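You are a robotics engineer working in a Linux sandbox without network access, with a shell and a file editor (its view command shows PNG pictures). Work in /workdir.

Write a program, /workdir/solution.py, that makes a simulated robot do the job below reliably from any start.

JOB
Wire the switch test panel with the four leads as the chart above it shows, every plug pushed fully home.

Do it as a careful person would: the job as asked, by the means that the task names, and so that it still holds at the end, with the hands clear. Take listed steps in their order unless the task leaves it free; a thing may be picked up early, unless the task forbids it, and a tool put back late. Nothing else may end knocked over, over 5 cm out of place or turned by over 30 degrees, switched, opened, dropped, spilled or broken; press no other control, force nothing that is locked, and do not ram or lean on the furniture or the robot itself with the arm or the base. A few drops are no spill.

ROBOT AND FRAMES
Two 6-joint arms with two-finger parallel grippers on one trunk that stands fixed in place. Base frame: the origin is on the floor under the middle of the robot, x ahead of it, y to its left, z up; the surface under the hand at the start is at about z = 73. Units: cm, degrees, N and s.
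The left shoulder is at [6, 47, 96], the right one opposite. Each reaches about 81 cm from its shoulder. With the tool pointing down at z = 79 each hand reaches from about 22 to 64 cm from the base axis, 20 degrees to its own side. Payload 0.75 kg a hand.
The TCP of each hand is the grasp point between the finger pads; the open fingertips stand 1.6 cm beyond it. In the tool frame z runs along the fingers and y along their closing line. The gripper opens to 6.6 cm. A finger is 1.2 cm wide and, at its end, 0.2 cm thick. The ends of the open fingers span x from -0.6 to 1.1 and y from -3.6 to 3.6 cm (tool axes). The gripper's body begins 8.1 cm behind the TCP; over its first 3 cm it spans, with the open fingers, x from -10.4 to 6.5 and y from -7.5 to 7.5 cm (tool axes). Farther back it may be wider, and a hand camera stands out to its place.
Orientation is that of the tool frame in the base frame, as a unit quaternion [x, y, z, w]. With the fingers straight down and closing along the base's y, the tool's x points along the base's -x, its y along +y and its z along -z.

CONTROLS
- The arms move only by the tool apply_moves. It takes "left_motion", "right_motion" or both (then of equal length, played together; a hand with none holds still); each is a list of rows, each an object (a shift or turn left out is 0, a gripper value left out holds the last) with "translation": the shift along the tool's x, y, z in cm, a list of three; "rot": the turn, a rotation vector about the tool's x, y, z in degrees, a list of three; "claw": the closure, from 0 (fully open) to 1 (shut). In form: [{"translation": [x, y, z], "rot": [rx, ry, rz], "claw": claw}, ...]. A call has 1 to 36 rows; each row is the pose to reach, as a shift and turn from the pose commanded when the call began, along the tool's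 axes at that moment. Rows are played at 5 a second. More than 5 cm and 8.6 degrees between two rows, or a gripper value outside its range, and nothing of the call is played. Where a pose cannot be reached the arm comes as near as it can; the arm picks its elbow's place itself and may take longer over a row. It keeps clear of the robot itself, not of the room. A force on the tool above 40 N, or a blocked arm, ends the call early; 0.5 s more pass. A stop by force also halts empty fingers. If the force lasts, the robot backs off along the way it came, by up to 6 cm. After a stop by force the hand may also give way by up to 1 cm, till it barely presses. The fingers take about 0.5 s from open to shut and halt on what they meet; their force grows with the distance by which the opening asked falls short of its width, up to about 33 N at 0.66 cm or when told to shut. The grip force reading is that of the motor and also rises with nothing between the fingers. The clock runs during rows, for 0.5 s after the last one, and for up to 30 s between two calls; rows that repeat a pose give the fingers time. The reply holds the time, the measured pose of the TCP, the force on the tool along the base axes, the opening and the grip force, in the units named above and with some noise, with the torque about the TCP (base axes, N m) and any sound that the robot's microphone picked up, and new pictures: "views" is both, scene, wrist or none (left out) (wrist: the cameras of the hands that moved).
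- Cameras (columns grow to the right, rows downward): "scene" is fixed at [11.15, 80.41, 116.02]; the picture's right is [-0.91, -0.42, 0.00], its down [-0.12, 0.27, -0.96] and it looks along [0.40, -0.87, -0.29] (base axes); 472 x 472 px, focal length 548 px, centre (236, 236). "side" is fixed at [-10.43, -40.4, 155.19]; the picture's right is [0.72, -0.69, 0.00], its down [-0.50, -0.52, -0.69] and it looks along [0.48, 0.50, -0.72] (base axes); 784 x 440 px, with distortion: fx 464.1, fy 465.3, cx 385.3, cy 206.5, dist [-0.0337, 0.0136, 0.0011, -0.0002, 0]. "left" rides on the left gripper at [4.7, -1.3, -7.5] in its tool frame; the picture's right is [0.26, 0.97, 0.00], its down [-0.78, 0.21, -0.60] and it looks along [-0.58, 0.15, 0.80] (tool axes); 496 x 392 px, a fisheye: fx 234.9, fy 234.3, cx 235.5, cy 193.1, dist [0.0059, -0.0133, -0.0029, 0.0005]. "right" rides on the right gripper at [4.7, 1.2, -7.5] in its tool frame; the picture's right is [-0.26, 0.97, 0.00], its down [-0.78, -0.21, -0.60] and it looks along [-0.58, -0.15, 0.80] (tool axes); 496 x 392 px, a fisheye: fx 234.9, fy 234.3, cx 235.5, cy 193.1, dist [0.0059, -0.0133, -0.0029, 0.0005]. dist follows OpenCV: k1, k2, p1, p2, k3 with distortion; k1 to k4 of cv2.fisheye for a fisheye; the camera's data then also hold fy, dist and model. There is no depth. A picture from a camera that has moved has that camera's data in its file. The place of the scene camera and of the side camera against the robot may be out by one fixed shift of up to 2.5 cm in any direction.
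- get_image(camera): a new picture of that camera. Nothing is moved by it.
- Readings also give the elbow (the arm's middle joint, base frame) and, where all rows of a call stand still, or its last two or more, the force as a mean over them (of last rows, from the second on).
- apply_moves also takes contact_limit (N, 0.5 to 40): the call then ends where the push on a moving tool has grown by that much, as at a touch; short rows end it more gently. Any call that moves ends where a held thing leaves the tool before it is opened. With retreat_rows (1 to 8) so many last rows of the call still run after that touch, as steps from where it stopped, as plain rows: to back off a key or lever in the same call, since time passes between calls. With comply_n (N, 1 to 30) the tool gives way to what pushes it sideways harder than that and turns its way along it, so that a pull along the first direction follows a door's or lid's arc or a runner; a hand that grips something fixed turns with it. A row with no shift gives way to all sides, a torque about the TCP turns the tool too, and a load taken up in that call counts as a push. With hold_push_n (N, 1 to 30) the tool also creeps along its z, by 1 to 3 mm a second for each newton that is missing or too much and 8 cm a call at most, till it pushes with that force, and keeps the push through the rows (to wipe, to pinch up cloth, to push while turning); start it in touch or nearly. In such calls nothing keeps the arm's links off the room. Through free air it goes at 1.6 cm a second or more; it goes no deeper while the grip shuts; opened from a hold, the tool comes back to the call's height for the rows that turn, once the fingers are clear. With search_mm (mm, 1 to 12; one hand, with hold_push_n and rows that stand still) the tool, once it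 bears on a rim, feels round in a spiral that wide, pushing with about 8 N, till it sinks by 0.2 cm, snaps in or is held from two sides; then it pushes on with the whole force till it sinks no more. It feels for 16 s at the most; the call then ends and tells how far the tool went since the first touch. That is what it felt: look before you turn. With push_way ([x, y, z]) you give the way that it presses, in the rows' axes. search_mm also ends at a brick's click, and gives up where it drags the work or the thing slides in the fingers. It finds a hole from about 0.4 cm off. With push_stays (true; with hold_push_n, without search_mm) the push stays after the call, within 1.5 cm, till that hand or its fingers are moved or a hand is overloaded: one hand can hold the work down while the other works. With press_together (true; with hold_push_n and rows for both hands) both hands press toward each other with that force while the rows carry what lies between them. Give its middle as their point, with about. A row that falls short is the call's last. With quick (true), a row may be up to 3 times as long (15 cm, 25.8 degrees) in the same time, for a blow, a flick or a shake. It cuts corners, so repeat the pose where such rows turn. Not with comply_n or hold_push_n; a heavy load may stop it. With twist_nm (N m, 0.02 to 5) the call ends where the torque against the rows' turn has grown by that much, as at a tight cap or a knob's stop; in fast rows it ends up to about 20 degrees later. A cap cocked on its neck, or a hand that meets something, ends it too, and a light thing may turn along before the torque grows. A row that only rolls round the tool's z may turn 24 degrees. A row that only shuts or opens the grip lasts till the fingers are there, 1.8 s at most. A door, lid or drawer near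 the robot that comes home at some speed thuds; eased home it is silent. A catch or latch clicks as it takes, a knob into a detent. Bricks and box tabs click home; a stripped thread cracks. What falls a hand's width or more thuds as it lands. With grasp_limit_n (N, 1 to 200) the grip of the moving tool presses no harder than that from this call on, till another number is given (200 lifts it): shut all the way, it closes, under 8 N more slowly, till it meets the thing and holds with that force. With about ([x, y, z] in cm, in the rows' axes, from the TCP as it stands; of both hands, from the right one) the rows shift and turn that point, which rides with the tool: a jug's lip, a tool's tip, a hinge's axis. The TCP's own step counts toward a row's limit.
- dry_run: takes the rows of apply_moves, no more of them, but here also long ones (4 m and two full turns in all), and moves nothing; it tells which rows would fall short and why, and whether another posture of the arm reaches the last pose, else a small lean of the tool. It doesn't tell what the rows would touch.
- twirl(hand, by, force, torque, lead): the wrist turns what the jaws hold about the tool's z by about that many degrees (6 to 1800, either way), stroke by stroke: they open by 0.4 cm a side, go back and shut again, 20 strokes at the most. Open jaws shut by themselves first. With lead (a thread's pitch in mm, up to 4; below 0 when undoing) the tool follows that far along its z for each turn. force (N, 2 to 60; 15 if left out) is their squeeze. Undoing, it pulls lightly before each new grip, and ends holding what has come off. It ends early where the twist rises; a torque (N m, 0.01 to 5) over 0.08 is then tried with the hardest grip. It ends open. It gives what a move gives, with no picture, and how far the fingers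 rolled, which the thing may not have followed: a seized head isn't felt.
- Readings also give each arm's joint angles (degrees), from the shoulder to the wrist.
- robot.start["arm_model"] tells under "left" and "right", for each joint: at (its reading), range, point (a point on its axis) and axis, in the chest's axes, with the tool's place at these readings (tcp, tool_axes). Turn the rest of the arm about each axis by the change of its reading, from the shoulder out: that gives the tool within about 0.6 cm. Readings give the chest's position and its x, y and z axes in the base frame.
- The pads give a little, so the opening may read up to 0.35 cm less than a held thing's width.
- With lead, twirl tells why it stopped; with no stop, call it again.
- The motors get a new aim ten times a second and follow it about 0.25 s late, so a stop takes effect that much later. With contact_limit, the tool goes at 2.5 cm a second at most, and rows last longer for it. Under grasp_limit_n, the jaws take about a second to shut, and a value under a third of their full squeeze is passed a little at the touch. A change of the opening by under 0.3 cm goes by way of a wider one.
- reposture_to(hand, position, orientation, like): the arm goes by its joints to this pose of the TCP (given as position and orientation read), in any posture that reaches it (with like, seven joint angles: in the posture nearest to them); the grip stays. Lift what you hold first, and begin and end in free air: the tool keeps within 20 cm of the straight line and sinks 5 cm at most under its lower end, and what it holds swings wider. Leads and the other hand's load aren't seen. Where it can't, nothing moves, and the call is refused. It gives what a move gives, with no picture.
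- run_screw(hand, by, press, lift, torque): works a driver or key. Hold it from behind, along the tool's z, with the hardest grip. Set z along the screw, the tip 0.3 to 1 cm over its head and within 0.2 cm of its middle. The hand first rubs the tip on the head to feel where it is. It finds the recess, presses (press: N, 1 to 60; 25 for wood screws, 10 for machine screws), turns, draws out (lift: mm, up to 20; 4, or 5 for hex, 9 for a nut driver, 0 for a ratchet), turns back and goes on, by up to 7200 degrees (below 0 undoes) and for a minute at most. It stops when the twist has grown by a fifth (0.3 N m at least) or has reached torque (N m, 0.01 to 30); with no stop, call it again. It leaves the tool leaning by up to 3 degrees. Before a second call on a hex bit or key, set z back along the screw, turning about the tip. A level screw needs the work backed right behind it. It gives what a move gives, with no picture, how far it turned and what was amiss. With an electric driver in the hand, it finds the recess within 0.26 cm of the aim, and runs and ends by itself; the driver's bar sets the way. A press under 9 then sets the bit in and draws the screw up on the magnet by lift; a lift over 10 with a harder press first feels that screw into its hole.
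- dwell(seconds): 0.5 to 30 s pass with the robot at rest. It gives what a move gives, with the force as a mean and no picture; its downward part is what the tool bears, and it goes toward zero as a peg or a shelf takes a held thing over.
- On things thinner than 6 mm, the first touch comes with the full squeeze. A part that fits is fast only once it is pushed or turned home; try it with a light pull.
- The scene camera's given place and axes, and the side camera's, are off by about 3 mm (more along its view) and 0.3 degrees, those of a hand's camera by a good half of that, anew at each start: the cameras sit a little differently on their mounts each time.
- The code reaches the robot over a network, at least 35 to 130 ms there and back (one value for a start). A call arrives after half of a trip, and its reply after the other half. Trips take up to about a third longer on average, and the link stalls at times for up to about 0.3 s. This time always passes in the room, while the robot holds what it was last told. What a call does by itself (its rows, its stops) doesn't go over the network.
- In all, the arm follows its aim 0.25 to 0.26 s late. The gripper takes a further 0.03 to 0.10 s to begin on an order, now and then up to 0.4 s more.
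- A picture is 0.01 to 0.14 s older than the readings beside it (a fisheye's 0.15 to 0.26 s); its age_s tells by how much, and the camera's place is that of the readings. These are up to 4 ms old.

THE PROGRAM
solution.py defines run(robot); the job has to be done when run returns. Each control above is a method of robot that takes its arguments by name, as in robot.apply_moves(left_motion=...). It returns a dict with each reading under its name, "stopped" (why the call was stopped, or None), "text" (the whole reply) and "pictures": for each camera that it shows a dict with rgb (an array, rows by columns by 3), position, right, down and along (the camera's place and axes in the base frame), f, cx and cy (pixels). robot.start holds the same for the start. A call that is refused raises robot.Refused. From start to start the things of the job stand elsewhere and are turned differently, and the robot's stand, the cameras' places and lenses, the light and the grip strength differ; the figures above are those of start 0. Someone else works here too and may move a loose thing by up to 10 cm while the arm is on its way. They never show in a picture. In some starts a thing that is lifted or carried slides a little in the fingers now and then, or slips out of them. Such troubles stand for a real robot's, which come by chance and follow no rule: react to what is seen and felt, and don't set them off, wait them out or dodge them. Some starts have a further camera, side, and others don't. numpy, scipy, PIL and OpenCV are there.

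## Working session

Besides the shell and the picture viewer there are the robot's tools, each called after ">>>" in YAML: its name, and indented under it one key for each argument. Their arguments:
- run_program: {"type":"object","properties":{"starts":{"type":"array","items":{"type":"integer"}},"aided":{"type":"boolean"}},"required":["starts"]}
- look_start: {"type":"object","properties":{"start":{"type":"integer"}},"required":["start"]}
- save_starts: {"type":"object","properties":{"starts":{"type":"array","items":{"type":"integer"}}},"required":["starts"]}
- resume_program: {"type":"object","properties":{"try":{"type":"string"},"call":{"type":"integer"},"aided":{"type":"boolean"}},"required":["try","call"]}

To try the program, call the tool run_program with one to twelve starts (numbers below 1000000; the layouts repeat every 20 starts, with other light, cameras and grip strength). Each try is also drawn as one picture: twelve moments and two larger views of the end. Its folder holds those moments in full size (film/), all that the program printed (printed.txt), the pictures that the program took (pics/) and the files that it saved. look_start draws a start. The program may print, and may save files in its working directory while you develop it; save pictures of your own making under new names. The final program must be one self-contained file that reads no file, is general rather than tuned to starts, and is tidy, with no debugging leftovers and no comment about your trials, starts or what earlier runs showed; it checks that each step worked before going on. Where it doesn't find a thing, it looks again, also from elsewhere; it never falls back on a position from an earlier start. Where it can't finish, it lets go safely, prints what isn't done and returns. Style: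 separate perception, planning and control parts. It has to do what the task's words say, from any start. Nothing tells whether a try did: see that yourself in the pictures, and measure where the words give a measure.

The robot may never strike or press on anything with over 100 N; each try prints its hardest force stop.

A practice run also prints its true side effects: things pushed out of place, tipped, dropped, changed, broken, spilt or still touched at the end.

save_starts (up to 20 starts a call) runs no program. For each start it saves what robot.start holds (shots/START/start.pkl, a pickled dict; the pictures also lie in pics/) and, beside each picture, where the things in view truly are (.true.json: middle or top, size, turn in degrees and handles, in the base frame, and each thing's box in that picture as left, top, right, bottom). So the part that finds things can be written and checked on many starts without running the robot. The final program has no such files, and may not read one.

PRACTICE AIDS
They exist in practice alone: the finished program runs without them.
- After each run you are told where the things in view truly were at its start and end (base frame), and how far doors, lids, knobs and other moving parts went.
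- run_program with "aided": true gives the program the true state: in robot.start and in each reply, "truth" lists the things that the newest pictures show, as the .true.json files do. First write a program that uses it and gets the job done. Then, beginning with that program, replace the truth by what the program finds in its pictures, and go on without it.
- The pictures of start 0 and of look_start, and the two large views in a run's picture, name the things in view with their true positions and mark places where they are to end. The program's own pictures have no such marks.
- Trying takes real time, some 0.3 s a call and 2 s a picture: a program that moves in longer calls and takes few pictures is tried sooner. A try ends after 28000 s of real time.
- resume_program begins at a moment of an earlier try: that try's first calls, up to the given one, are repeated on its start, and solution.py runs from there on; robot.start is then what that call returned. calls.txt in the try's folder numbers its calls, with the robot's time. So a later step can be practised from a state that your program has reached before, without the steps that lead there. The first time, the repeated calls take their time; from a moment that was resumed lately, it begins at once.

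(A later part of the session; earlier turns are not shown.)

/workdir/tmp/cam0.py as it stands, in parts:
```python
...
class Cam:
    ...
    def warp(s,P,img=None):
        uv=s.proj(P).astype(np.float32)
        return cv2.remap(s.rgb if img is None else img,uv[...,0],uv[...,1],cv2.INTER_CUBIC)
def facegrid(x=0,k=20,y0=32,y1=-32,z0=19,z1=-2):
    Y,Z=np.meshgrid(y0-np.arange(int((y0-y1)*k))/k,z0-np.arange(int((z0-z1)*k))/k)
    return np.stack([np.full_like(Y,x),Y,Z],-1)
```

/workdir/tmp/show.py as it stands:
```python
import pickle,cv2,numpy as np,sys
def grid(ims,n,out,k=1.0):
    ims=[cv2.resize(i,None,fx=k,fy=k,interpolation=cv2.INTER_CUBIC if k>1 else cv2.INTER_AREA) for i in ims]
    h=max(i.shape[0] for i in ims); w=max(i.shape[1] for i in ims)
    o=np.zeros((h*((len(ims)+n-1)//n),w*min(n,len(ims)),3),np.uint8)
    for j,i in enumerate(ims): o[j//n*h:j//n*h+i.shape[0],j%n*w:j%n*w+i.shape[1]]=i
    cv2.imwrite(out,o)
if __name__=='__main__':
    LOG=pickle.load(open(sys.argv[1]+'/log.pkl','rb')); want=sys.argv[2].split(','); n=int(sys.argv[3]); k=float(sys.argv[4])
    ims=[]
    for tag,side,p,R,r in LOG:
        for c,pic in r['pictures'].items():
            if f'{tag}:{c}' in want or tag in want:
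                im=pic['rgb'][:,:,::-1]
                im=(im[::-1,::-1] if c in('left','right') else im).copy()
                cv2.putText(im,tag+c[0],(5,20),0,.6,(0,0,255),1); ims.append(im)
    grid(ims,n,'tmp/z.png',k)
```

View /workdir/tmp/z.png

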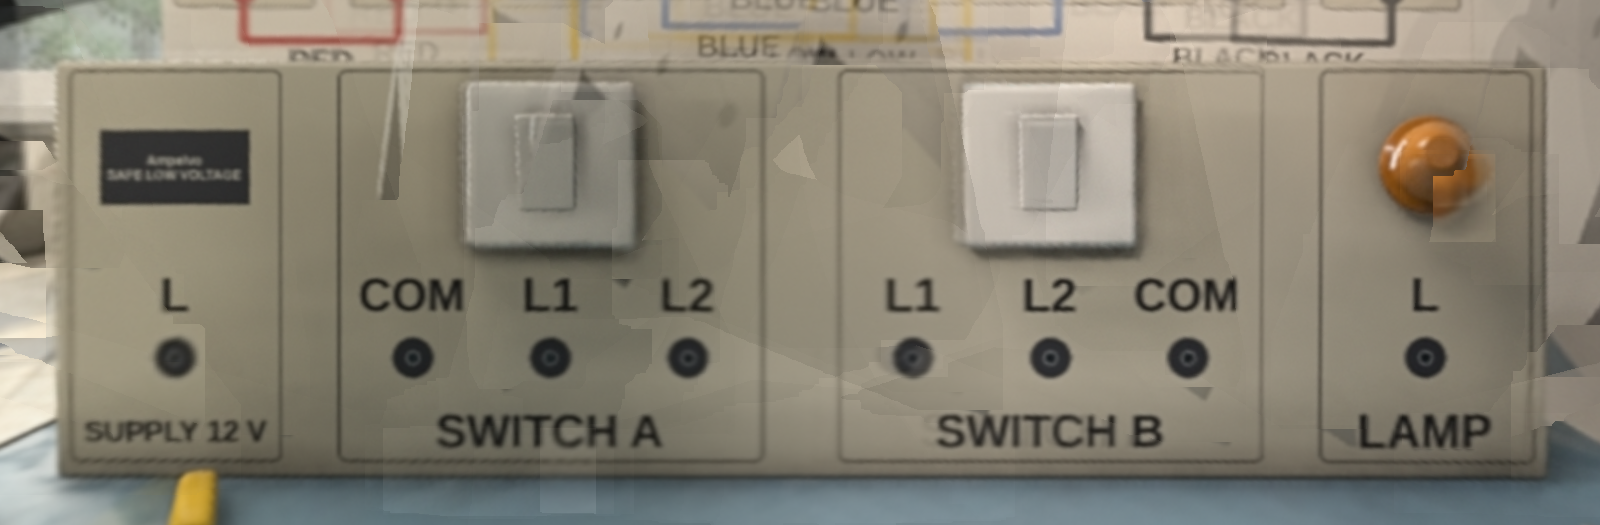

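```bash
cd /workdir; cat > tmp/ms.py <<'E'
from cam0 import *
from scipy.signal import find_peaks
from scipy.optimize import least_squares
M=np.load('/workdir/tmp/mos.npy'); g=M.mean(-1)
def pk(p,prom):
    i,_=find_peaks(-p,prominence=prom); return i+0.5*(p[i-1]-p[i+1])/(p[i-1]-2*p[i]+p[i+1])
for a,b in((380,410),(220,270),(100,125)): print('vert',32-pk(g[a:b].mean(0),10)/25)
for a,b in((100,160),(360,430),(680,740),(860,920),(1180,1240),(1340,1360)): 
    print('hor',19-pk(g[:,a:b].mean(1),8)/25)
    p=(M[:,a:b,2]/(M[:,a:b,0]+1)).mean(1)[462:495]; print('   edge',19-(462.5+np.diff(p).argmax())/25)
print((g[352:364,1040:1061]).astype(int)[5:7]); print(g[357,1020:1082].astype(int))
C=[]
for pic,p,R,tag in pickle.load(open('/workdir/tmp/ba.pkl','rb')):
    c=Cam(pic); c.p,c.R,c.tag=p,R,tag; C.append(c)
ims=[]
for c in C:
    if c.tag in('v1left','v2left','v2right','v7right','v0right','v0left'):
        im=c.warp(facegrid(x=9,k=12,z0=38,z1=14))[:,:,::-1].copy(); ims.append(im)
        for z in range(20,38,5): cv2.line(im,(0,(38-z)*12),(10,(38-z)*12),(0,0,255))
        for y in range(-30,31,5): cv2.line(im,((32-y)*12,0),((32-y)*12,10),(0,0,255))
from show import grid
grid(ims,2,'/workdir/tmp/z.png')
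E
python3 tmp/ms.py
cat > tmp/kin.py <<'E'
import numpy as np
from scipy.spatial.transform import Rotation as Rot
L1,L2,L3=30.594,30.0,19.97; OFF=np.degrees(np.arctan2(6,30))
LO=np.array([-175,-104,2,-175,-105,-175]);HI=np.array([175,70,178,175,126,175])
def toolR(yaw,pitch,roll=0): return Rot.from_euler('ZXY',[yaw,roll,-pitch],degrees=True).as_matrix()@np.diag([-1.,1,-1])
def ik(side,p,R,flip=False):
    s=-1 if side=='left' else 1
    w=p-L3*R[:,2]-np.array([6,-s*47,96]); d=np.linalg.norm(w)
    if d>L1+L2-0.05: return None
    az=np.arctan2(w[1],w[0]); el=np.arctan2(w[2],np.hypot(w[0],w[1]))
    a=np.arccos((L1*L1+d*d-L2*L2)/(2*L1*d)); b=np.arccos((L2*L2+d*d-L1*L1)/(2*L2*d))
    q2=90-OFF-np.degrees(el+a); q24=90-np.degrees(el-b)
    M=Rot.from_euler('ZY',[np.degrees(az),q24],degrees=True).as_matrix().T@R
    e=Rot.from_matrix(M).as_euler('ZYZ',degrees=True)
    if flip: e=np.array([e[0]+180,-e[1],e[2]+180]); e=(e+180)%360-180
    return np.array([s*np.degrees(az),q2,q24-q2,s*e[0],e[1],s*e[2]])
def fk(side,q):
    s=-1 if side=='left' else 1
    A=Rot.from_euler('ZY',[s*q[0],q[1]+OFF],degrees=True).as_matrix(); B=Rot.from_euler('ZY',[s*q[0],q[1]+q[2]],degrees=True).as_matrix()
    R=B@Rot.from_euler('ZYZ',[s*q[3],q[4],s*q[5]],degrees=True).as_matrix()
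    return np.array([6,-s*47,96])+L1*A[:,2]+L2*B[:,2]+L3*R[:,2],R
if __name__=='__main__':
    import pickle
    np.set_printoptions(precision=2,suppress=True,linewidth=200)
    for tag,side,p,R,r in pickle.load(open('/workdir/runs/002_start0/log.pkl','rb'))[:16:3]:
        q=np.delete(r[side+'_joint angles'],2); pm=np.array(r[side+'_position']); Rm=Rot.from_quat(r[side+'_orientation']).as_matrix()
        print(tag,fk(side,q)[0]-pm,ik(side,pm,Rm)-q,ik(side,p,R)-q)
    for pitch in(40,):
      for x in(35,45,52):
        print('pitch',pitch,'x',x,'yaw cols -90..90')
        for y in range(45,-25,-5):
            row=[]
            for yaw in range(-90,91,15):
                q=ik('left',np.array([x,y,74.7]),toolR(yaw,pitch))
                row.append('     .     ' if q is None else f'{q[3]:4.0f}{q[4]:3.0f}{q[5]:4.0f}' if q[1]<70 else '     q2    ')
            print(f'{y:3d}','|'.join(row))
E
python3 tmp/kin.py
```

```text
vert [ 29.2   20.8   18.46   1.51  -1.57  -4.45 -16.18 -18.43 -20.78 -27.66 -29.18]
vert [ 30.79  29.2   20.8   18.46  13.67   6.47   1.51  -1.56 -13.52 -18.45 -20.81 -29.22 -29.72]
vert [ 29.21  20.81  18.46  16.19  13.72   9.03   6.5    1.5   -1.56  -5.55  -9.97 -11.1  -13.54 -18.48 -20.82 -24.76 -29.24 -29.73]
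hor [16.19 13.6  12.35 11.02  1.72  0.58 -0.02]
   edge -0.05999999999999872
hor [17.36 16.19  7.72  6.74  4.69  0.56 -0.05]
   edge -0.05999999999999872
hor [17.97 16.84 16.19 12.66  7.7   6.67  4.69  0.56 -0.08]
   edge -0.10000000000000142
hor [18.63 17.48 16.85 16.19  6.67  4.72  0.56 -0.07]
   edge -0.10000000000000142
hor [17.5  16.15  7.69  4.71  3.5   0.55 -0.09]
   edge -0.10000000000000142
hor [18.67 17.29 16.69 16.19  1.45  0.54 -0.1 ]
   edge -0.10000000000000142
[[51 58 68 75 75 67 54 41 32 27 27 29 34 42 52 63 69 69 64 56 50]
 [52 58 68 74 74 66 54 41 32 27 27 30 33 42 53 64 70 70 64 57 50]]
[151 151 152 152 152 151 149 143 132 115  96  79  64  54  48  46  45  46  46  47  51  58  68  75  75  67  54  41  32  27  27  29  34  42  52  63  69  69  64  56  50  46  45  45  44  43  44  46  53
  65  81  98 116 128 139 145 148 148 147 147 146 146]
v0 [ 0.    0.01 -0.03] [-0.01 -0.06  0.    0.06 -0.02  0.03] [-0.1  -1.09  0.49 -0.14 -0.41 -0.44]
v2 [ 0.04 -0.04 -0.01] [ 0.02 -0.08  0.13 -0.02 -0.    0.13] [ 0.17  0.59 -0.11 -0.36 -0.17  0.54]
v5 [ 0.   -0.07 -0.04] [-0.04 -0.1   0.13 -0.12  0.03  0.27] [-0.12 -1.16  0.61 -1.08 -0.06  1.1 ]
away [ 0.01 -0.07  0.01] [-0.02 -0.07  0.11 -0.08  0.02  0.01] [-11.89 -11.43  13.88   8.1  -12.86 -12.59]
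v1 [0.   0.05 0.  ] [-0.   -0.04  0.14 -0.25  0.01  0.39] [ 0.24  0.83  0.73 -0.68 -0.17  0.74]
v4 [ 0.01  0.06 -0.02] [ 0.03 -0.01  0.05  0.04  0.19  0.1 ] [-0.22 -1.26  0.81 -1.08 -0.06  1.  ]
pitch 40 x 35 yaw cols -90..90
 45   52 50-156|  67 44-159|  87 40-165| 111 38-174| 137 41 179| 162 44 178|-174 45-179|-149 43-178|-123 39 178| -98 39 169| -76 42 161| -59 47 157| -46 53 155
 40   61 46-156|  79 41-161| 101 38-169| 127 39-178| 153 42 179| 178 44 180|-158 42-178|-132 39 179|-106 38 171| -83 40 162| -64 45 157| -50 51 154| -39 58 155
 35   70 43-155|  90 39-162| 115 37-171| 142 38-178| 167 40 180|-168 40-180|-142 38 178|-115 37 171| -90 39 162| -70 43 155| -54 49 152| -43 56 152| -33 63 155
 30   78 41-154| 100 36-161| 127 35-170| 154 36-177|-179 37 180|-153 36 177|-126 35 170| -99 36 161| -77 41 153| -60 47 149| -47 55 149| -37 62 151| -29 69 155
 25   84 38-150| 108 33-159| 137 32-169| 165 32-177|-166 32 177|-138 32 169|-110 33 159| -85 38 151| -66 44 146| -52 52 144| -42 60 146| -33 68 149| -25 75 154
 20   88 35-145| 114 30-155| 144 27-167| 176 27-178|-153 27 170|-122 29 158| -95 34 148| -74 41 141| -58 49 139| -47 58 140| -38 67 143| -30 75 148| -22 82 154
 15   90 32-139| 116 26-149| 150 22-165|-173 21 177|-137 23 159|-105 28 145| -82 35 136| -65 44 133| -52 54 133| -42 64 136| -34 74 140| -27 83 146| -20 91 153
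 10   88 30-130| 115 22-142| 154 17-164|-158 16 166|-118 21 143| -90 29 131| -71 39 126| -57 49 126| -47 60 128| -39 71 132| -32 82 137| -26 93 144| -19102 152
  5   83 27-119| 108 17-129| 158 10-163|-134 12 146| -97 21 124| -76 31 118| -62 43 117| -51 55 119| -43 67 123| -37 80 127| -31 93 132|     q2    |     .     
  0   74 26-105|  92 14-109| 159  4-161| -99 11 112| -77 23 106| -64 35 106| -54 48 109| -47 62 112| -40 76 116|     q2    |     .     |     .     |     .     
 -5   62 26 -89|  65 13 -78| -12  3  13| -65 14  80| -61 27  90| -55 41  96| -48 56 100| -43 72 104|     .     |     .     |     .     |     .     |     .     
-10   48 28 -72|  37 16 -48| -12 11  15| -45 20  60| -49 34  77| -46 49  85|     q2    |     .     |     .     |     .     |     .     |     .     |     .     
-15   35 34 -55|  20 24 -28| -11 22  15| -32 30  48|     q2    |     .     |     .     |     .     |     .     |     .     |     .     |     .     |     .     
-20      .     |     .     |     .     |     .     |     .     |     .     |     .     |     .     |     .     |     .     |     .     |     .     |     .     
pitch 40 x 45 yaw cols -90..90
 45   48 57-141|  60 48-140|  75 40-143|  97 33-150| 125 29-160| 155 28-172|-174 28 178|-143 28 167|-113 31 156| -88 36 146| -69 43 141| -54 52 140| -44 60 142
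 40   53 53-139|  66 44-140|  84 37-144| 109 31-153| 138 28-165| 170 27-176|-159 27 172|-127 29 160| -99 33 149| -77 39 142| -61 47 139| -49 56 140| -39 65 142
 35   58 50-137|  72 41-139|  93 33-145| 120 28-155| 151 26-168|-175 25 178|-142 26 165|-112 29 152| -86 35 143| -68 43 138| -54 52 137| -44 62 139| -35 71 143
 30   62 46-134|  78 37-137| 100 30-144| 130 25-157| 164 23-173|-159 23 170|-125 25 154| -97 31 143| -75 39 136| -60 48 134| -48 58 135| -39 67 138| -32 77 143
 25   65 44-130|  82 34-133| 106 26-142| 139 21-157| 178 19-179|-141 21 159|-108 26 143| -84 34 134| -66 43 130| -53 53 130| -44 64 133| -36 74 137| -29 84 143
 20   67 41-125|  84 31-128| 109 22-138| 147 17-159|-164 16 170|-121 20 144| -92 28 131| -73 37 126| -59 48 125| -48 59 127| -40 70 131| -33 81 136| -27 92 142
 15   67 39-118|  83 28-121| 108 18-131| 155 12-161|-140 13 151|-101 20 127| -78 31 120| -63 42 118| -53 54 120| -44 66 123| -37 78 128| -31 91 133|     q2    
 10   65 37-110|  79 25-111| 102 14-119| 168  6-169|-109 12 123| -82 23 111| -67 35 110| -56 47 112| -48 60 115| -41 74 119| -35 89 123|     .     |     .     
  5   60 36-100|  70 23 -97|  82 11 -95|-101  2 104| -79 14  95| -67 27  98| -58 40 102| -50 54 105| -44 69 109|     q2    |     .     |     .     |     .     
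  0   54 37 -89|  58 23 -80|  49 10 -58| -35  8  40| -58 19  76| -56 33  87| -50 47  93| -45 63  98|     .     |     .     |     .     |     .     |     .     
 -5   46 39 -76|  43 25 -62|  22 15 -28| -25 15  32| -44 26  64| -46 40  77| -43 57  84|     .     |     .     |     .     |     .     |     .     |     .     
-10      q2    |  30 31 -45|   9 23 -12| -20 25  28| -34 37  53|     q2    |     .     |     .     |     .     |     .     |     .     |     .     |     .     
-15      .     |     .     |     .     |     .     |     .     |     .     |     .     |     .     |     .     |     .     |     .     |     .     |     .     
-20      .     |     .     |     .     |     .     |     .     |     .     |     .     |     .     |     .     |     .     |     .     |     .     |     .     
pitch 40 x 52 yaw cols -90..90
 45   44 63-131|  54 53-128|  66 42-128|  84 32-131| 109 24-140| 144 19-159|-173 17 176|-131 20 151| -99 27 136| -77 35 129| -62 46 128| -51 56 129| -42 67 132
 40   48 59-129|  58 49-127|  72 38-127|  92 29-133| 120 21-145| 160 17-168|-154 17 164|-115 22 143| -88 30 131| -70 40 127| -56 50 127| -46 61 129| -38 72 133
 35   51 56-126|  62 45-125|  77 34-126|  99 25-133| 132 18-150| 179 15-179|-134 18 151|-100 25 134| -78 34 126| -63 44 125| -51 55 126| -43 67 129| -35 78 134
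 30   54 53-123|  65 41-122|  81 31-124| 105 21-132| 144 14-155|-160 13 166|-115 19 137| -87 28 125| -69 38 122| -57 49 122| -47 61 125| -39 73 129| -33 85 134
 25   55 50-118|  67 38-117|  83 27-119| 109 17-130| 159 11-164|-134 13 145| -97 21 124| -76 31 118| -62 43 117| -51 55 119| -43 67 123| -37 80 127| -31 93 133
 20   56 48-113|  67 35-111|  82 24-113| 109 13-124|-177  7 177|-106 13 123| -81 24 113| -66 36 111| -55 49 113| -47 62 116| -40 75 120| -35 90 125|     .     
 15   55 46-106|  65 33-103|  77 21-102|  98  9-109|-118  5 123| -83 16 103| -69 29 103| -58 42 105| -50 55 109| -43 69 112|     q2    |     .     |     .     
 10   53 45 -99|  60 32 -94|  67 18 -87|  61  6 -67| -66  8  74| -66 21  89| -59 34  95| -52 48  99| -46 63 103|     q2    |     .     |     .     |     .     
  5   49 46 -89|  53 31 -82|  51 18 -67|  15  8 -17| -46 14  57| -54 27  78| -51 41  87| -46 56  93|     q2    |     .     |     .     |     .     |     .     
  0   44 48 -78|  44 33 -68|  34 21 -46|  -2 15   2| -36 21  49| -44 34  69| -43 50  79|     .     |     .     |     .     |     .     |     .     |     .     
 -5      .     |  33 38 -53|  20 27 -29|  -7 24  10| -28 31  42|     q2    |     .     |     .     |     .     |     .     |     .     |     .     |     .     
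-10      .     |     .     |     .     |     .     |     .     |     .     |     .     |     .     |     .     |     .     |     .     |     .     |     .     
-15      .     |     .     |     .     |     .     |     .     |     .     |     .     |     .     |     .     |     .     |     .     |     .     |     .     
-20      .     |     .     |     .     |     .     |     .     |     .     |     .     |     .     |     .     |     .     |     .     |     .     |     .     
```

View /workdir/tmp/z.png

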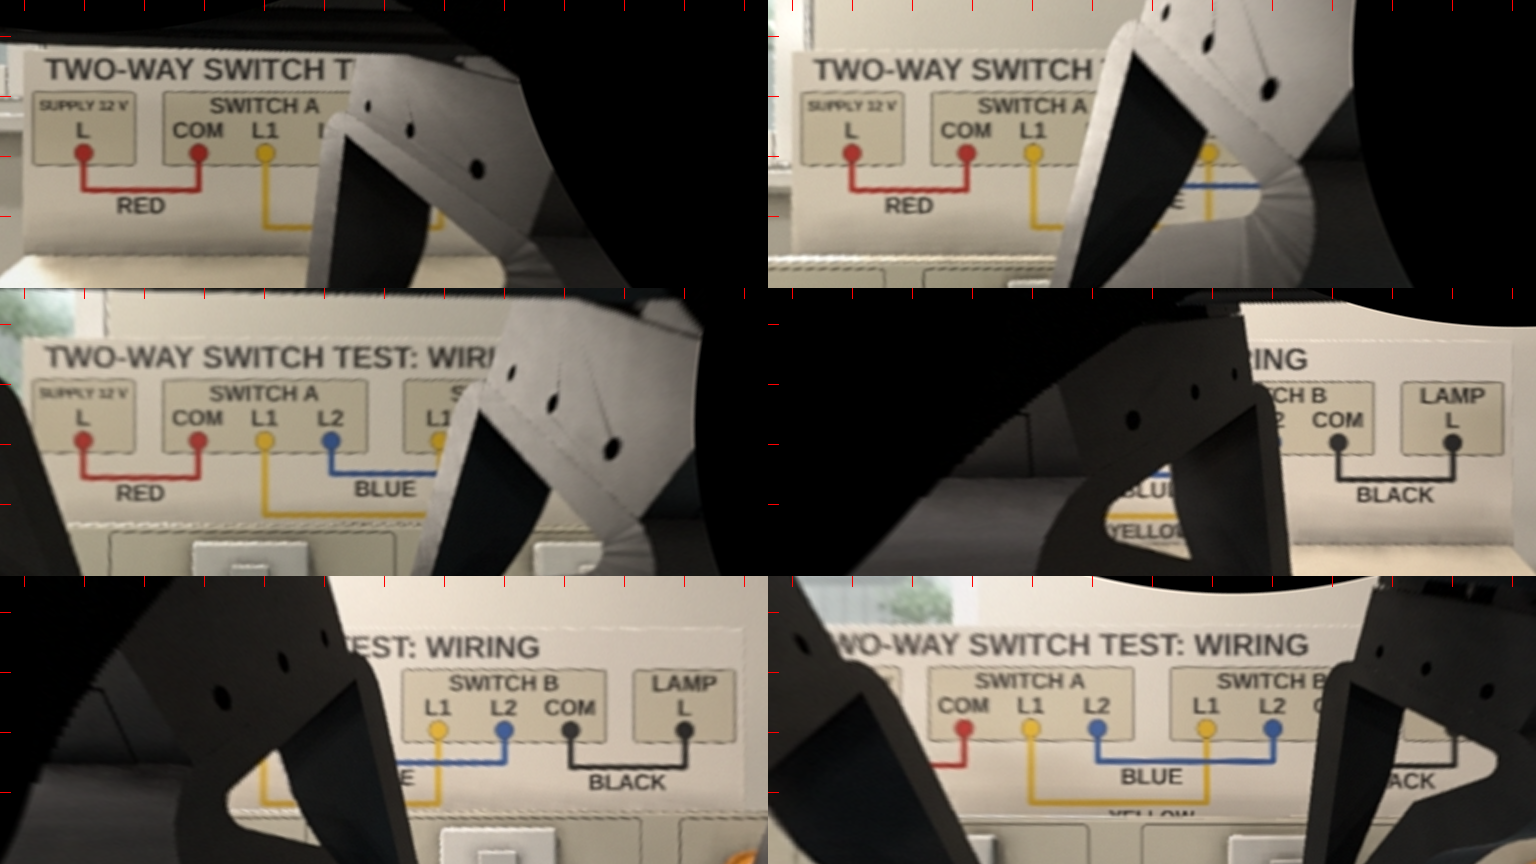

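```bash
cd /workdir; cat > tmp/base1.py <<'E'
import pickle
np.set_printoptions(precision=2,suppress=True,linewidth=200)
LOG=[]
class Arm:
    def __init__(s,robot,side):
        s.robot=robot; s.side=side; s.r=robot.start
        s.p,s.R=s.meas()
    def meas(s):
        return np.array(s.r[s.side+'_position']),Rot.from_quat(s.r[s.side+'_orientation']).as_matrix()
    def q(s): return np.delete(s.r[s.side+'_joint angles'],2)
    def play(s,poses,claw=None,tag='',quiet=False,**kw):
        rows=[]
        for p,R in poses:
            row={'translation':list(s.R.T@(p-s.p)),'rot':list(np.degrees(Rot.from_matrix(s.R.T@R).as_rotvec()))}
            if claw is not None: row['claw']=claw
            rows.append(row)
        s.r=s.robot.apply_moves(**{s.side+'_motion':rows},**kw)
        s.p,s.R=p,R
        mp,mR=s.meas()
        extra=[l for l in s.r['text'].split('\n') if not l.startswith(('left_','right_','chest','clock','left joints','right joints'))]
        if not quiet: print(tag,s.side,'cmd',p,'err',mp-p,np.degrees(Rot.from_matrix(mR@R.T).as_rotvec()),'F',s.r[s.side+'_wrist_force'],'w',s.r[s.side+'_width'],s.r[s.side+'_gripper_force'],s.q(),s.r['stopped'] or '',extra or '')
        LOG.append((tag,s.side,p,R,s.r))
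        return s.r
    def go(s,p,R=None,claw=None,step=3.,hold=1,**kw):
        p=np.array(p,float); R=s.R if R is None else R
        t=p-s.p; rv=Rot.from_matrix(s.R.T@R).as_rotvec()
        n=int(max(1,np.ceil(np.linalg.norm(t)/step),np.ceil(np.degrees(np.linalg.norm(rv))/7)))
        return s.play([(s.p+t*k/n,s.R@Rot.from_rotvec(rv*k/n).as_matrix()) for k in list(range(1,n+1))+[n]*hold],claw,**kw)
    def pic(s,tag,cam=None):
        r=s.robot.get_image(camera=cam or s.side); LOG.append((tag,s.side,s.p,s.R,r)); return r
E
(sed '/^if __name__/,$d' tmp/kin.py; cat tmp/base1.py; cat <<'E'
def run(robot):
    try:
        rng=np.random.default_rng(0)
        L=Arm(robot,'left'); A=Arm(robot,'right')
        A.go([30,-25,100],toolR(0,0))
        L.go([32,15,95],toolR(0,30))
        for c in([42,10,80],[42,26,81]):
            L.go(c,toolR(0,40),tag='c',views='wrist')
            for i in range(24):
                d=rng.normal(size=3)*[1.0,0.3,0.6][i%3]
                L.go(np.clip(L.p+d,np.array(c)-1.5,np.array(c)+1.5),tag='id',quiet=True,hold=1+(i%4==0)*3,**({'views':'wrist'} if i%3==0 else {}))
        # pass through the wrist singularity in joint space
        L.go([35,25,90],toolR(0,40),tag='s0')
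        q0=ik('left',L.p,L.R); q1=np.array([q0[0],q0[1],q0[2],0,40,30.]); q2=ik('left',np.array([38,32,86.]),toolR(0,40),True); print(q0,q1,q2)
        for a,b in((q0,q1),(q1,q2)):
            L.play([fk('left',a+(b-a)*k/20) for k in list(range(1,21))+[20]],tag='s1',views='wrist')
        # pick the yellow plug at [44.8,31.3], yaw 19
        yaw=19; d=np.array([np.cos(np.radians(yaw)),np.sin(np.radians(yaw)),0]); P=np.array([44.8,31.3,73.6])
        R=toolR(yaw,40); g=P-1.0*d+[0,0,1.2]+[-0.3,0.3,0]
        L.go(g+[0,0,5]-2*d,R,claw=0.45,tag='p0',views='wrist')
        L.go(g+[0,0,1.5],R,tag='p1',views='both',step=1)
        L.go(g+[0,0,-0.5],R,tag='p2',views='both',step=0.5)
        L.go(L.p,claw=1,hold=4,tag='p3',views='both')
        L.go(L.p+[0,0,5]-2*d,tag='p4',views='both',step=1)
        L.go([42,26,78.5],toolR(0,40),tag='p5',views='both',step=1)
        L.go([38,11,78.5],toolR(0,40),tag='p6',views='both',step=2)
        A.go([38,-8,82],toolR(50,35),tag='obs',views='wrist')
        L.pic('side','side')
    finally:
        pickle.dump(LOG,open('log.pkl','wb'))
E
) > solution.py
```

```text
(no output)
```

>>> run_program:
  starts: [0]
  aided: true

```text
start 0: the program ran to its end; ended at 90 s after 64 calls; force stops 1, the hardest at 40 N; side effects: none; picture: runs/003_start0/film.png
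truly, at the start (base frame, cm): red test lead middle [31.7, -7.7, 73.3]; red plug middle [42.5, -7.8, 73.6], turned -109.0 degrees; red plug middle [40.3, -14.3, 73.6], turned -109.0 degrees; yellow test lead middle [36.2, 24.8, 73.3]; yellow plug middle [44.8, 31.3, 73.6], turned -71.0 degrees; yellow plug middle [47.0, 24.9, 73.6], turned -71.0 degrees; blue test lead middle [32.5, -28.1, 73.3]; blue plug middle [40.9, -21.3, 73.6], turned -69.0 degrees; blue plug middle [43.3, -27.7, 73.6], turned -69.0 degrees; black test lead middle [24.2, -1.1, 73.3]; black plug middle [32.1, 6.1, 73.6], turned -65.0 degrees; black plug middle [35.0, 0.1, 73.6], turned -68.0 degrees
truly, at the end (base frame, cm): red test lead middle [31.7, -7.7, 73.3]; red plug middle [42.5, -7.8, 73.6], turned -109.0 degrees; red plug middle [40.3, -14.3, 73.6], turned -109.0 degrees; yellow test lead middle [36.2, 24.8, 73.3]; yellow plug middle [44.8, 31.4, 73.6], turned -71.0 degrees; yellow plug middle [47.0, 24.9, 73.6], turned -71.0 degrees; blue test lead middle [32.5, -28.1, 73.3]; blue plug middle [40.9, -21.3, 73.6], turned -69.0 degrees; black test lead middle [24.2, -1.1, 73.3]; black plug middle [32.1, 6.1, 73.6], turned -65.0 degrees; black plug middle [35.0, 0.1, 73.6], turned -68.0 degrees

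c left cmd [42. 10. 80.] err [-0.17  0.13  0.32] [0.11 0.12 0.04] F [-7.5, 8.4, 4.6] w 6.6 0.1 [ 58.1  35.7  99.4 -60.9  38.6 105.4]  
c left cmd [42. 26. 81.] err [-0.08 -0.18 -0.48] [0.43 0.59 0.16] F [7.7, -7.4, -6.6] w 6.6 0.1 [ 42.4  21.1 128.5 -91.1  25.6 126.3]  
s0 left cmd [35. 25. 90.] err [ 0.1  -0.12 -0.3 ] [0.22 0.27 0.08] F [5.9, -5.9, -5.5] w 6.6 0.0 [ 53.6   0.2 134.  -60.6  36.3 101.3]  
[ 53.7   -0.66 134.48 -60.82  36.39 101.44] [ 53.7   -0.66 134.48   0.    40.    30.  ] [ 38.05   1.92 142.78  94.27 -23.41 -63.7 ]
s1 left cmd [23.44 23.27 85.44] err [ 0.16 -0.16 -0.16] [ 0.06 -0.21  0.25] F [5.3, -6.8, -4.2] w 6.6 0.0 [ 53.7  -0.1 134.1  -0.3  39.7  30.5]  
s1 left cmd [38. 32. 86.] err [ 0.22 -0.38  0.62] [-0.98 -0.86  0.01] F [1.7, 0.8, 3.3] w 6.6 0.1 [ 38.2   1.2 142.3  94.7 -23.2 -63.9]  
p0 left cmd [41.66 30.62 79.8 ] err [-0.07  0.03  0.25] [-0.5   0.07  0.18] F [-6.5, 7.2, 3.0] w 3.61 0.0 [ 41.   21.7 129.5  98.9 -33.9 -47.6]  
p1 left cmd [43.55 31.27 76.3 ] err [-0.18 -0.14  0.33] [-0.2   0.01  0.04] F [-7.3, 4.2, 5.3] w 3.61 0.1 [ 38.4  29.2 126.5  90.1 -32.6 -39.8]  
p2 left cmd [43.55 31.27 74.3 ] err [-0.1  -0.18  0.64] [-0.34 -0.01  0.11] F [-15.4, 7.1, 18.3] w 3.73 3.0 [ 38.4  32.5 125.7  85.9 -32.7 -34.8]  
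p3 left cmd [43.55 31.27 74.3 ] err [-0.05 -0.04  0.67] [-0.29 -0.15  0.37] F [1.0, 1.3, 1.2] w 2.97 0.0 [ 38.2  32.5 125.8  85.7 -32.9 -34.6] stopped in row 1 (left hand): the force on the tool passed its limit at 40 N (the readings are from after the stop); the commanded pose is now the measured one ['stops so far: 1, the hardest at 40 N', 'stopped in row 1 (left hand): the force on the tool passed its limit at 40 N (the readings are from after the stop); the commanded pose is now the measured one']
p4 left cmd [41.66 30.62 79.3 ] err [-0.12  0.18  0.01] [0.05 0.38 0.89] F [8.1, -5.6, -8.9] w 3.04 0.2 [ 41.1  23.2 129.   98.8 -34.4 -46.6]  ['stops so far: 1, the hardest at 40 N']
p5 left cmd [42.  26.  78.5] err [0.07 0.17 0.99] [-0.1  -0.6   0.94] F [-1.1, 1.0, 3.3] w 3.04 0.0 [ 42.3  23.2 129.2  81.1 -26.6 -44.6]  ['stops so far: 1, the hardest at 40 N']
p6 left cmd [38.  11.  78.5] err [0.13 0.33 0.88] [-0.13 -0.49  0.69] F [-3.8, 11.0, 3.6] w 3.04 0.1 [ 61.8  33.5 107.  113.7 -38.9 -63.8]  ['stops so far: 1, the hardest at 40 N']
obs right cmd [38. -8. 82.] err [-0.14 -0.45  0.09] [-0.52  0.4  -0.26] F [-7.8, -8.2, 4.3] w 6.62 0.0 [ 50.6  25.5 111.5  -3.7   8.6   4.4]  ['stops so far: 1, the hardest at 40 N']
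```

```bash
cd /workdir; python3 tmp/show.py runs/003_start0 p0:left,p1:left,p2:left,p3:left,p2:scene,p3:scene 3 1.1; cat > tmp/id.py <<'E'
import pickle,numpy as np
from kin import *
import matplotlib
E
python3 - <<'E'
import sys; sys.path.insert(0,'/workdir/tmp')
import pickle,numpy as np
from kin import *
np.set_printoptions(precision=2,suppress=True,linewidth=200)
LOG=pickle.load(open('/workdir/runs/003_start0/log.pkl','rb'))
prev=None;E=[];T=[]
for tag,side,p,R,r in LOG:
    if tag in('c','id'):
        pm=np.array(r[side+'_position']); Rm=Rot.from_quat(r[side+'_orientation']).as_matrix()
        qc=ik(side,p,R); qm=ik(side,pm,Rm); qr=np.delete(r[side+'_joint angles'],2)
        J=np.array([np.r_[(fk(side,qm+e*1e-3)[0]-fk(side,qm)[0])/100,Rot.from_matrix(fk(side,qm+e*1e-3)[1]@fk(side,qm)[1].T).as_rotvec()]/np.radians(1e-3) for e in np.eye(6)])
        tau=J@np.r_[r[side+'_wrist_force'],r[side+'_torque']]
        if prev is not None and len(E)<25: print('dqc',qc-prev[0],'dqm',qm-prev[1],'lag',qc-qm,'tau',tau)
        prev=qc,qm; E.append(qc-qm); T.append(tau)
E=np.array(E);T=np.array(T)
for j in range(6): k=np.polyfit(T[:,j],E[:,j],1); print(j,k,np.std(E[:,j]-np.polyval(k,T[:,j])),E[:,j].min(),E[:,j].max())
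E
```

```text
dqc [-0.05 -0.61 -0.47  1.17  0.5  -1.54] dqm [-0.01  0.03 -0.47  0.67  0.1  -0.99] lag [-0.13  0.02 -0.43 -0.02  0.16 -0.04] tau [-0.78  1.38  3.23  0.66  1.01 -0.04]
dqc [ 0.08  0.06 -0.42  0.4   0.22 -0.45] dqm [ 0.02  0.08 -0.55  0.29  0.29 -0.46] lag [-0.07  0.01 -0.3   0.09  0.1  -0.02] tau [-1.03  0.63  2.98  0.49  1.22 -0.08]
dqc [-1.26  0.48  0.15 -1.01 -1.09  0.16] dqm [-1.21 -0.02 -0.11 -0.31 -0.61 -0.28] lag [-0.12  0.51 -0.04 -0.61 -0.38  0.42] tau [-0.29 -0.25  2.16  0.54  1.33  0.08]
dqc [ 1.83 -0.26  0.41  0.31  1.06  1.25] dqm [ 1.59  0.09 -0.05 -0.    0.69  1.36] lag [ 0.12  0.16  0.43 -0.29 -0.01  0.31] tau [ 0.24 -1.53 -2.46 -0.5  -0.96  0.05]
dqc [ 0.83  0.1   0.81 -0.74  0.07  1.72] dqm [ 0.77 -0.    0.7  -0.57  0.07  1.57] lag [ 0.17  0.26  0.54 -0.46 -0.02  0.46] tau [ 0.23 -1.45 -2.   -0.39 -0.72  0.04]
dqc [ 0.72  0.33 -0.17  0.05  0.36  0.6 ] dqm [ 0.75  0.09 -0.02 -0.08  0.35  0.72] lag [ 0.14  0.5   0.38 -0.34 -0.01  0.34] tau [-0.22 -2.19 -1.23 -0.29 -0.04  0.06]
dqc [-1.17 -0.72  1.85 -1.63 -1.25  1.  ] dqm [-0.9  -0.05  1.67 -1.37 -0.86  0.83] lag [-0.13 -0.17  0.57 -0.59 -0.4   0.51] tau [ 0.95 -1.03 -2.51 -0.42 -0.81  0.06]
dqc [-0.33  0.35 -1.02  0.65  0.11 -1.13] dqm [-0.39 -0.02 -0.18  0.49 -0.08 -1.09] lag [-0.07  0.2  -0.27 -0.43 -0.21  0.46] tau [-1.09  1.23  3.57  0.71  1.55 -0.01]
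dqc [-0.65  0.91 -0.67 -0.48 -0.51  0.01] dqm [-0.64  0.59 -0.83 -0.14 -0.34 -0.11] lag [-0.08  0.52 -0.11 -0.76 -0.38  0.59] tau [-1.14 -0.32  2.78  0.64  1.83  0.09]
dqc [ 1.35 -0.41  0.26  0.61  0.9   0.47] dqm [ 1.04  0.03 -0.03  0.22  0.42  0.35] lag [ 0.23  0.08  0.17 -0.37  0.1   0.71] tau [-1.07 -0.33  1.06  0.06  0.64 -0.06]
dqc [ 0.39 -0.06  0.27 -0.1   0.14  0.48] dqm [ 0.45  0.    0.03 -0.06  0.3   0.77] lag [ 0.17  0.01  0.41 -0.41 -0.06  0.43] tau [-0.39 -0.94 -0.38 -0.06  0.09  0.07]
dqc [-0.46 -0.22 -0.13  0.24 -0.11 -0.73] dqm [-0.15 -0.04  0.08 -0.1  -0.12 -0.37] lag [-0.14 -0.17  0.19 -0.07 -0.06  0.07] tau [ 0.09  0.63  1.16  0.23  0.3  -0.06]
dqc [ 0.66 -1.24  0.41  1.09  0.8  -0.8 ] dqm [ 0.34  0.   -0.05  1.17  0.7  -0.9 ] lag [ 0.18 -1.41  0.65 -0.15  0.04  0.17] tau [ 0.77  0.93 -2.69 -0.61 -1.92 -0.05]
dqc [-0.26  0.14 -1.5   1.35  0.52 -1.99] dqm [-0.03 -0.04 -0.35  1.09  0.41 -1.81] lag [-0.05 -1.23 -0.5   0.11  0.15 -0.01] tau [ 0.15  3.4   2.68  0.68 -0.13 -0.05]
dqc [-1.22 -0.19 -0.04 -0.07 -0.65 -1.01] dqm [-1.17 -0.   -0.41  0.44 -0.07 -1.51] lag [-0.11 -1.42 -0.14 -0.4  -0.43  0.49] tau [ 0.23  2.85  1.56  0.5  -0.05  0.03]
dqc [-0.67 -2.38  3.76 -1.67 -1.1   1.54] dqm [-0.71 -2.25  2.83 -1.35 -1.18  1.38] lag [-0.07 -1.55  0.79 -0.71 -0.34  0.66] tau [ 1.94  1.14 -3.18 -0.41 -2.05  0.06]
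dqc [-0.84  0.04 -0.08 -0.19 -0.5  -0.52] dqm [-0.83 -0.1   0.23 -0.41 -0.63 -0.1 ] lag [-0.09 -1.41  0.49 -0.49 -0.21  0.24] tau [ 1.52  1.69 -2.09 -0.13 -1.67  0.11]
dqc [ 0.83 -0.51  1.03 -0.34  0.27  1.19] dqm [ 0.46 -0.36  0.75 -0.24  0.2   0.72] lag [ 0.28 -1.56  0.76 -0.59 -0.14  0.71] tau [ 1.62  0.64 -3.53 -0.55 -2.22  0.06]
dqc [ 0.88 -0.52  1.05 -0.32  0.3   1.21] dqm [ 1.01 -0.67  1.15 -0.34  0.14  1.27] lag [ 0.15 -1.41  0.66 -0.58  0.02  0.65] tau [ 1.06  1.15 -3.14 -0.49 -2.25  0.06]
dqc [ 0.01  0.8  -1.07  0.3   0.13 -0.37] dqm [ 0.02 -0.   -0.11  0.19  0.2  -0.13] lag [ 0.14 -0.6  -0.3  -0.48 -0.06  0.41] tau [-0.92  2.34  2.93  0.65  0.53  0.01]
dqc [ 0.73  0.38 -1.31  1.22  0.9  -0.9 ] dqm [ 0.65  0.   -1.23  0.79  0.71 -0.52] lag [ 0.23 -0.22 -0.39 -0.05  0.13  0.03] tau [-1.04  1.87  3.3   0.65  0.89 -0.04]
dqc [-0.23 -0.03  0.76 -0.85 -0.49  0.89] dqm [ 0.   -0.01 -0.07 -0.35  0.01  0.27] lag [-0.   -0.24  0.44 -0.55 -0.37  0.65] tau [ 1.03  0.07 -0.93  0.   -0.52  0.09]
dqc [-0.83 -0.37  0.23 -0.09 -0.44 -0.64] dqm [-0.72 -0.06  0.09 -0.06 -0.45 -0.39] lag [-0.11 -0.55  0.58 -0.59 -0.37  0.4 ] tau [ 1.32 -0.3  -3.15 -0.54 -1.41  0.08]
dqc [ 0.53 -0.45  0.72 -0.13  0.2   0.66] dqm [ 0.18  0.    0.59 -0.29 -0.05  0.51] lag [ 0.24 -1.    0.71 -0.43 -0.12  0.55] tau [ 1.35 -0.29 -3.33 -0.55 -1.73  0.05]
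0 [-0.03 -0.  ] 0.16007358777628095 -0.34833509931600304 0.27709276312879183
1 [-0.37 -0.13] 0.5036638193507635 -1.5591525006626838 0.7280061588141749
2 [-0.17  0.2 ] 0.10793027427305285 -0.5028792029593347 0.794109235783111
3 [ 0.28 -0.62] 0.33114925822010666 -1.3713368173075509 0.11464353359062329
4 [-0.    0.06] 0.2699419005653679 -0.42583793455718677 0.5537991724951077
5 [1.87 0.49] 0.2776011050653794 -0.04044094622678074 1.2523943462093712
```

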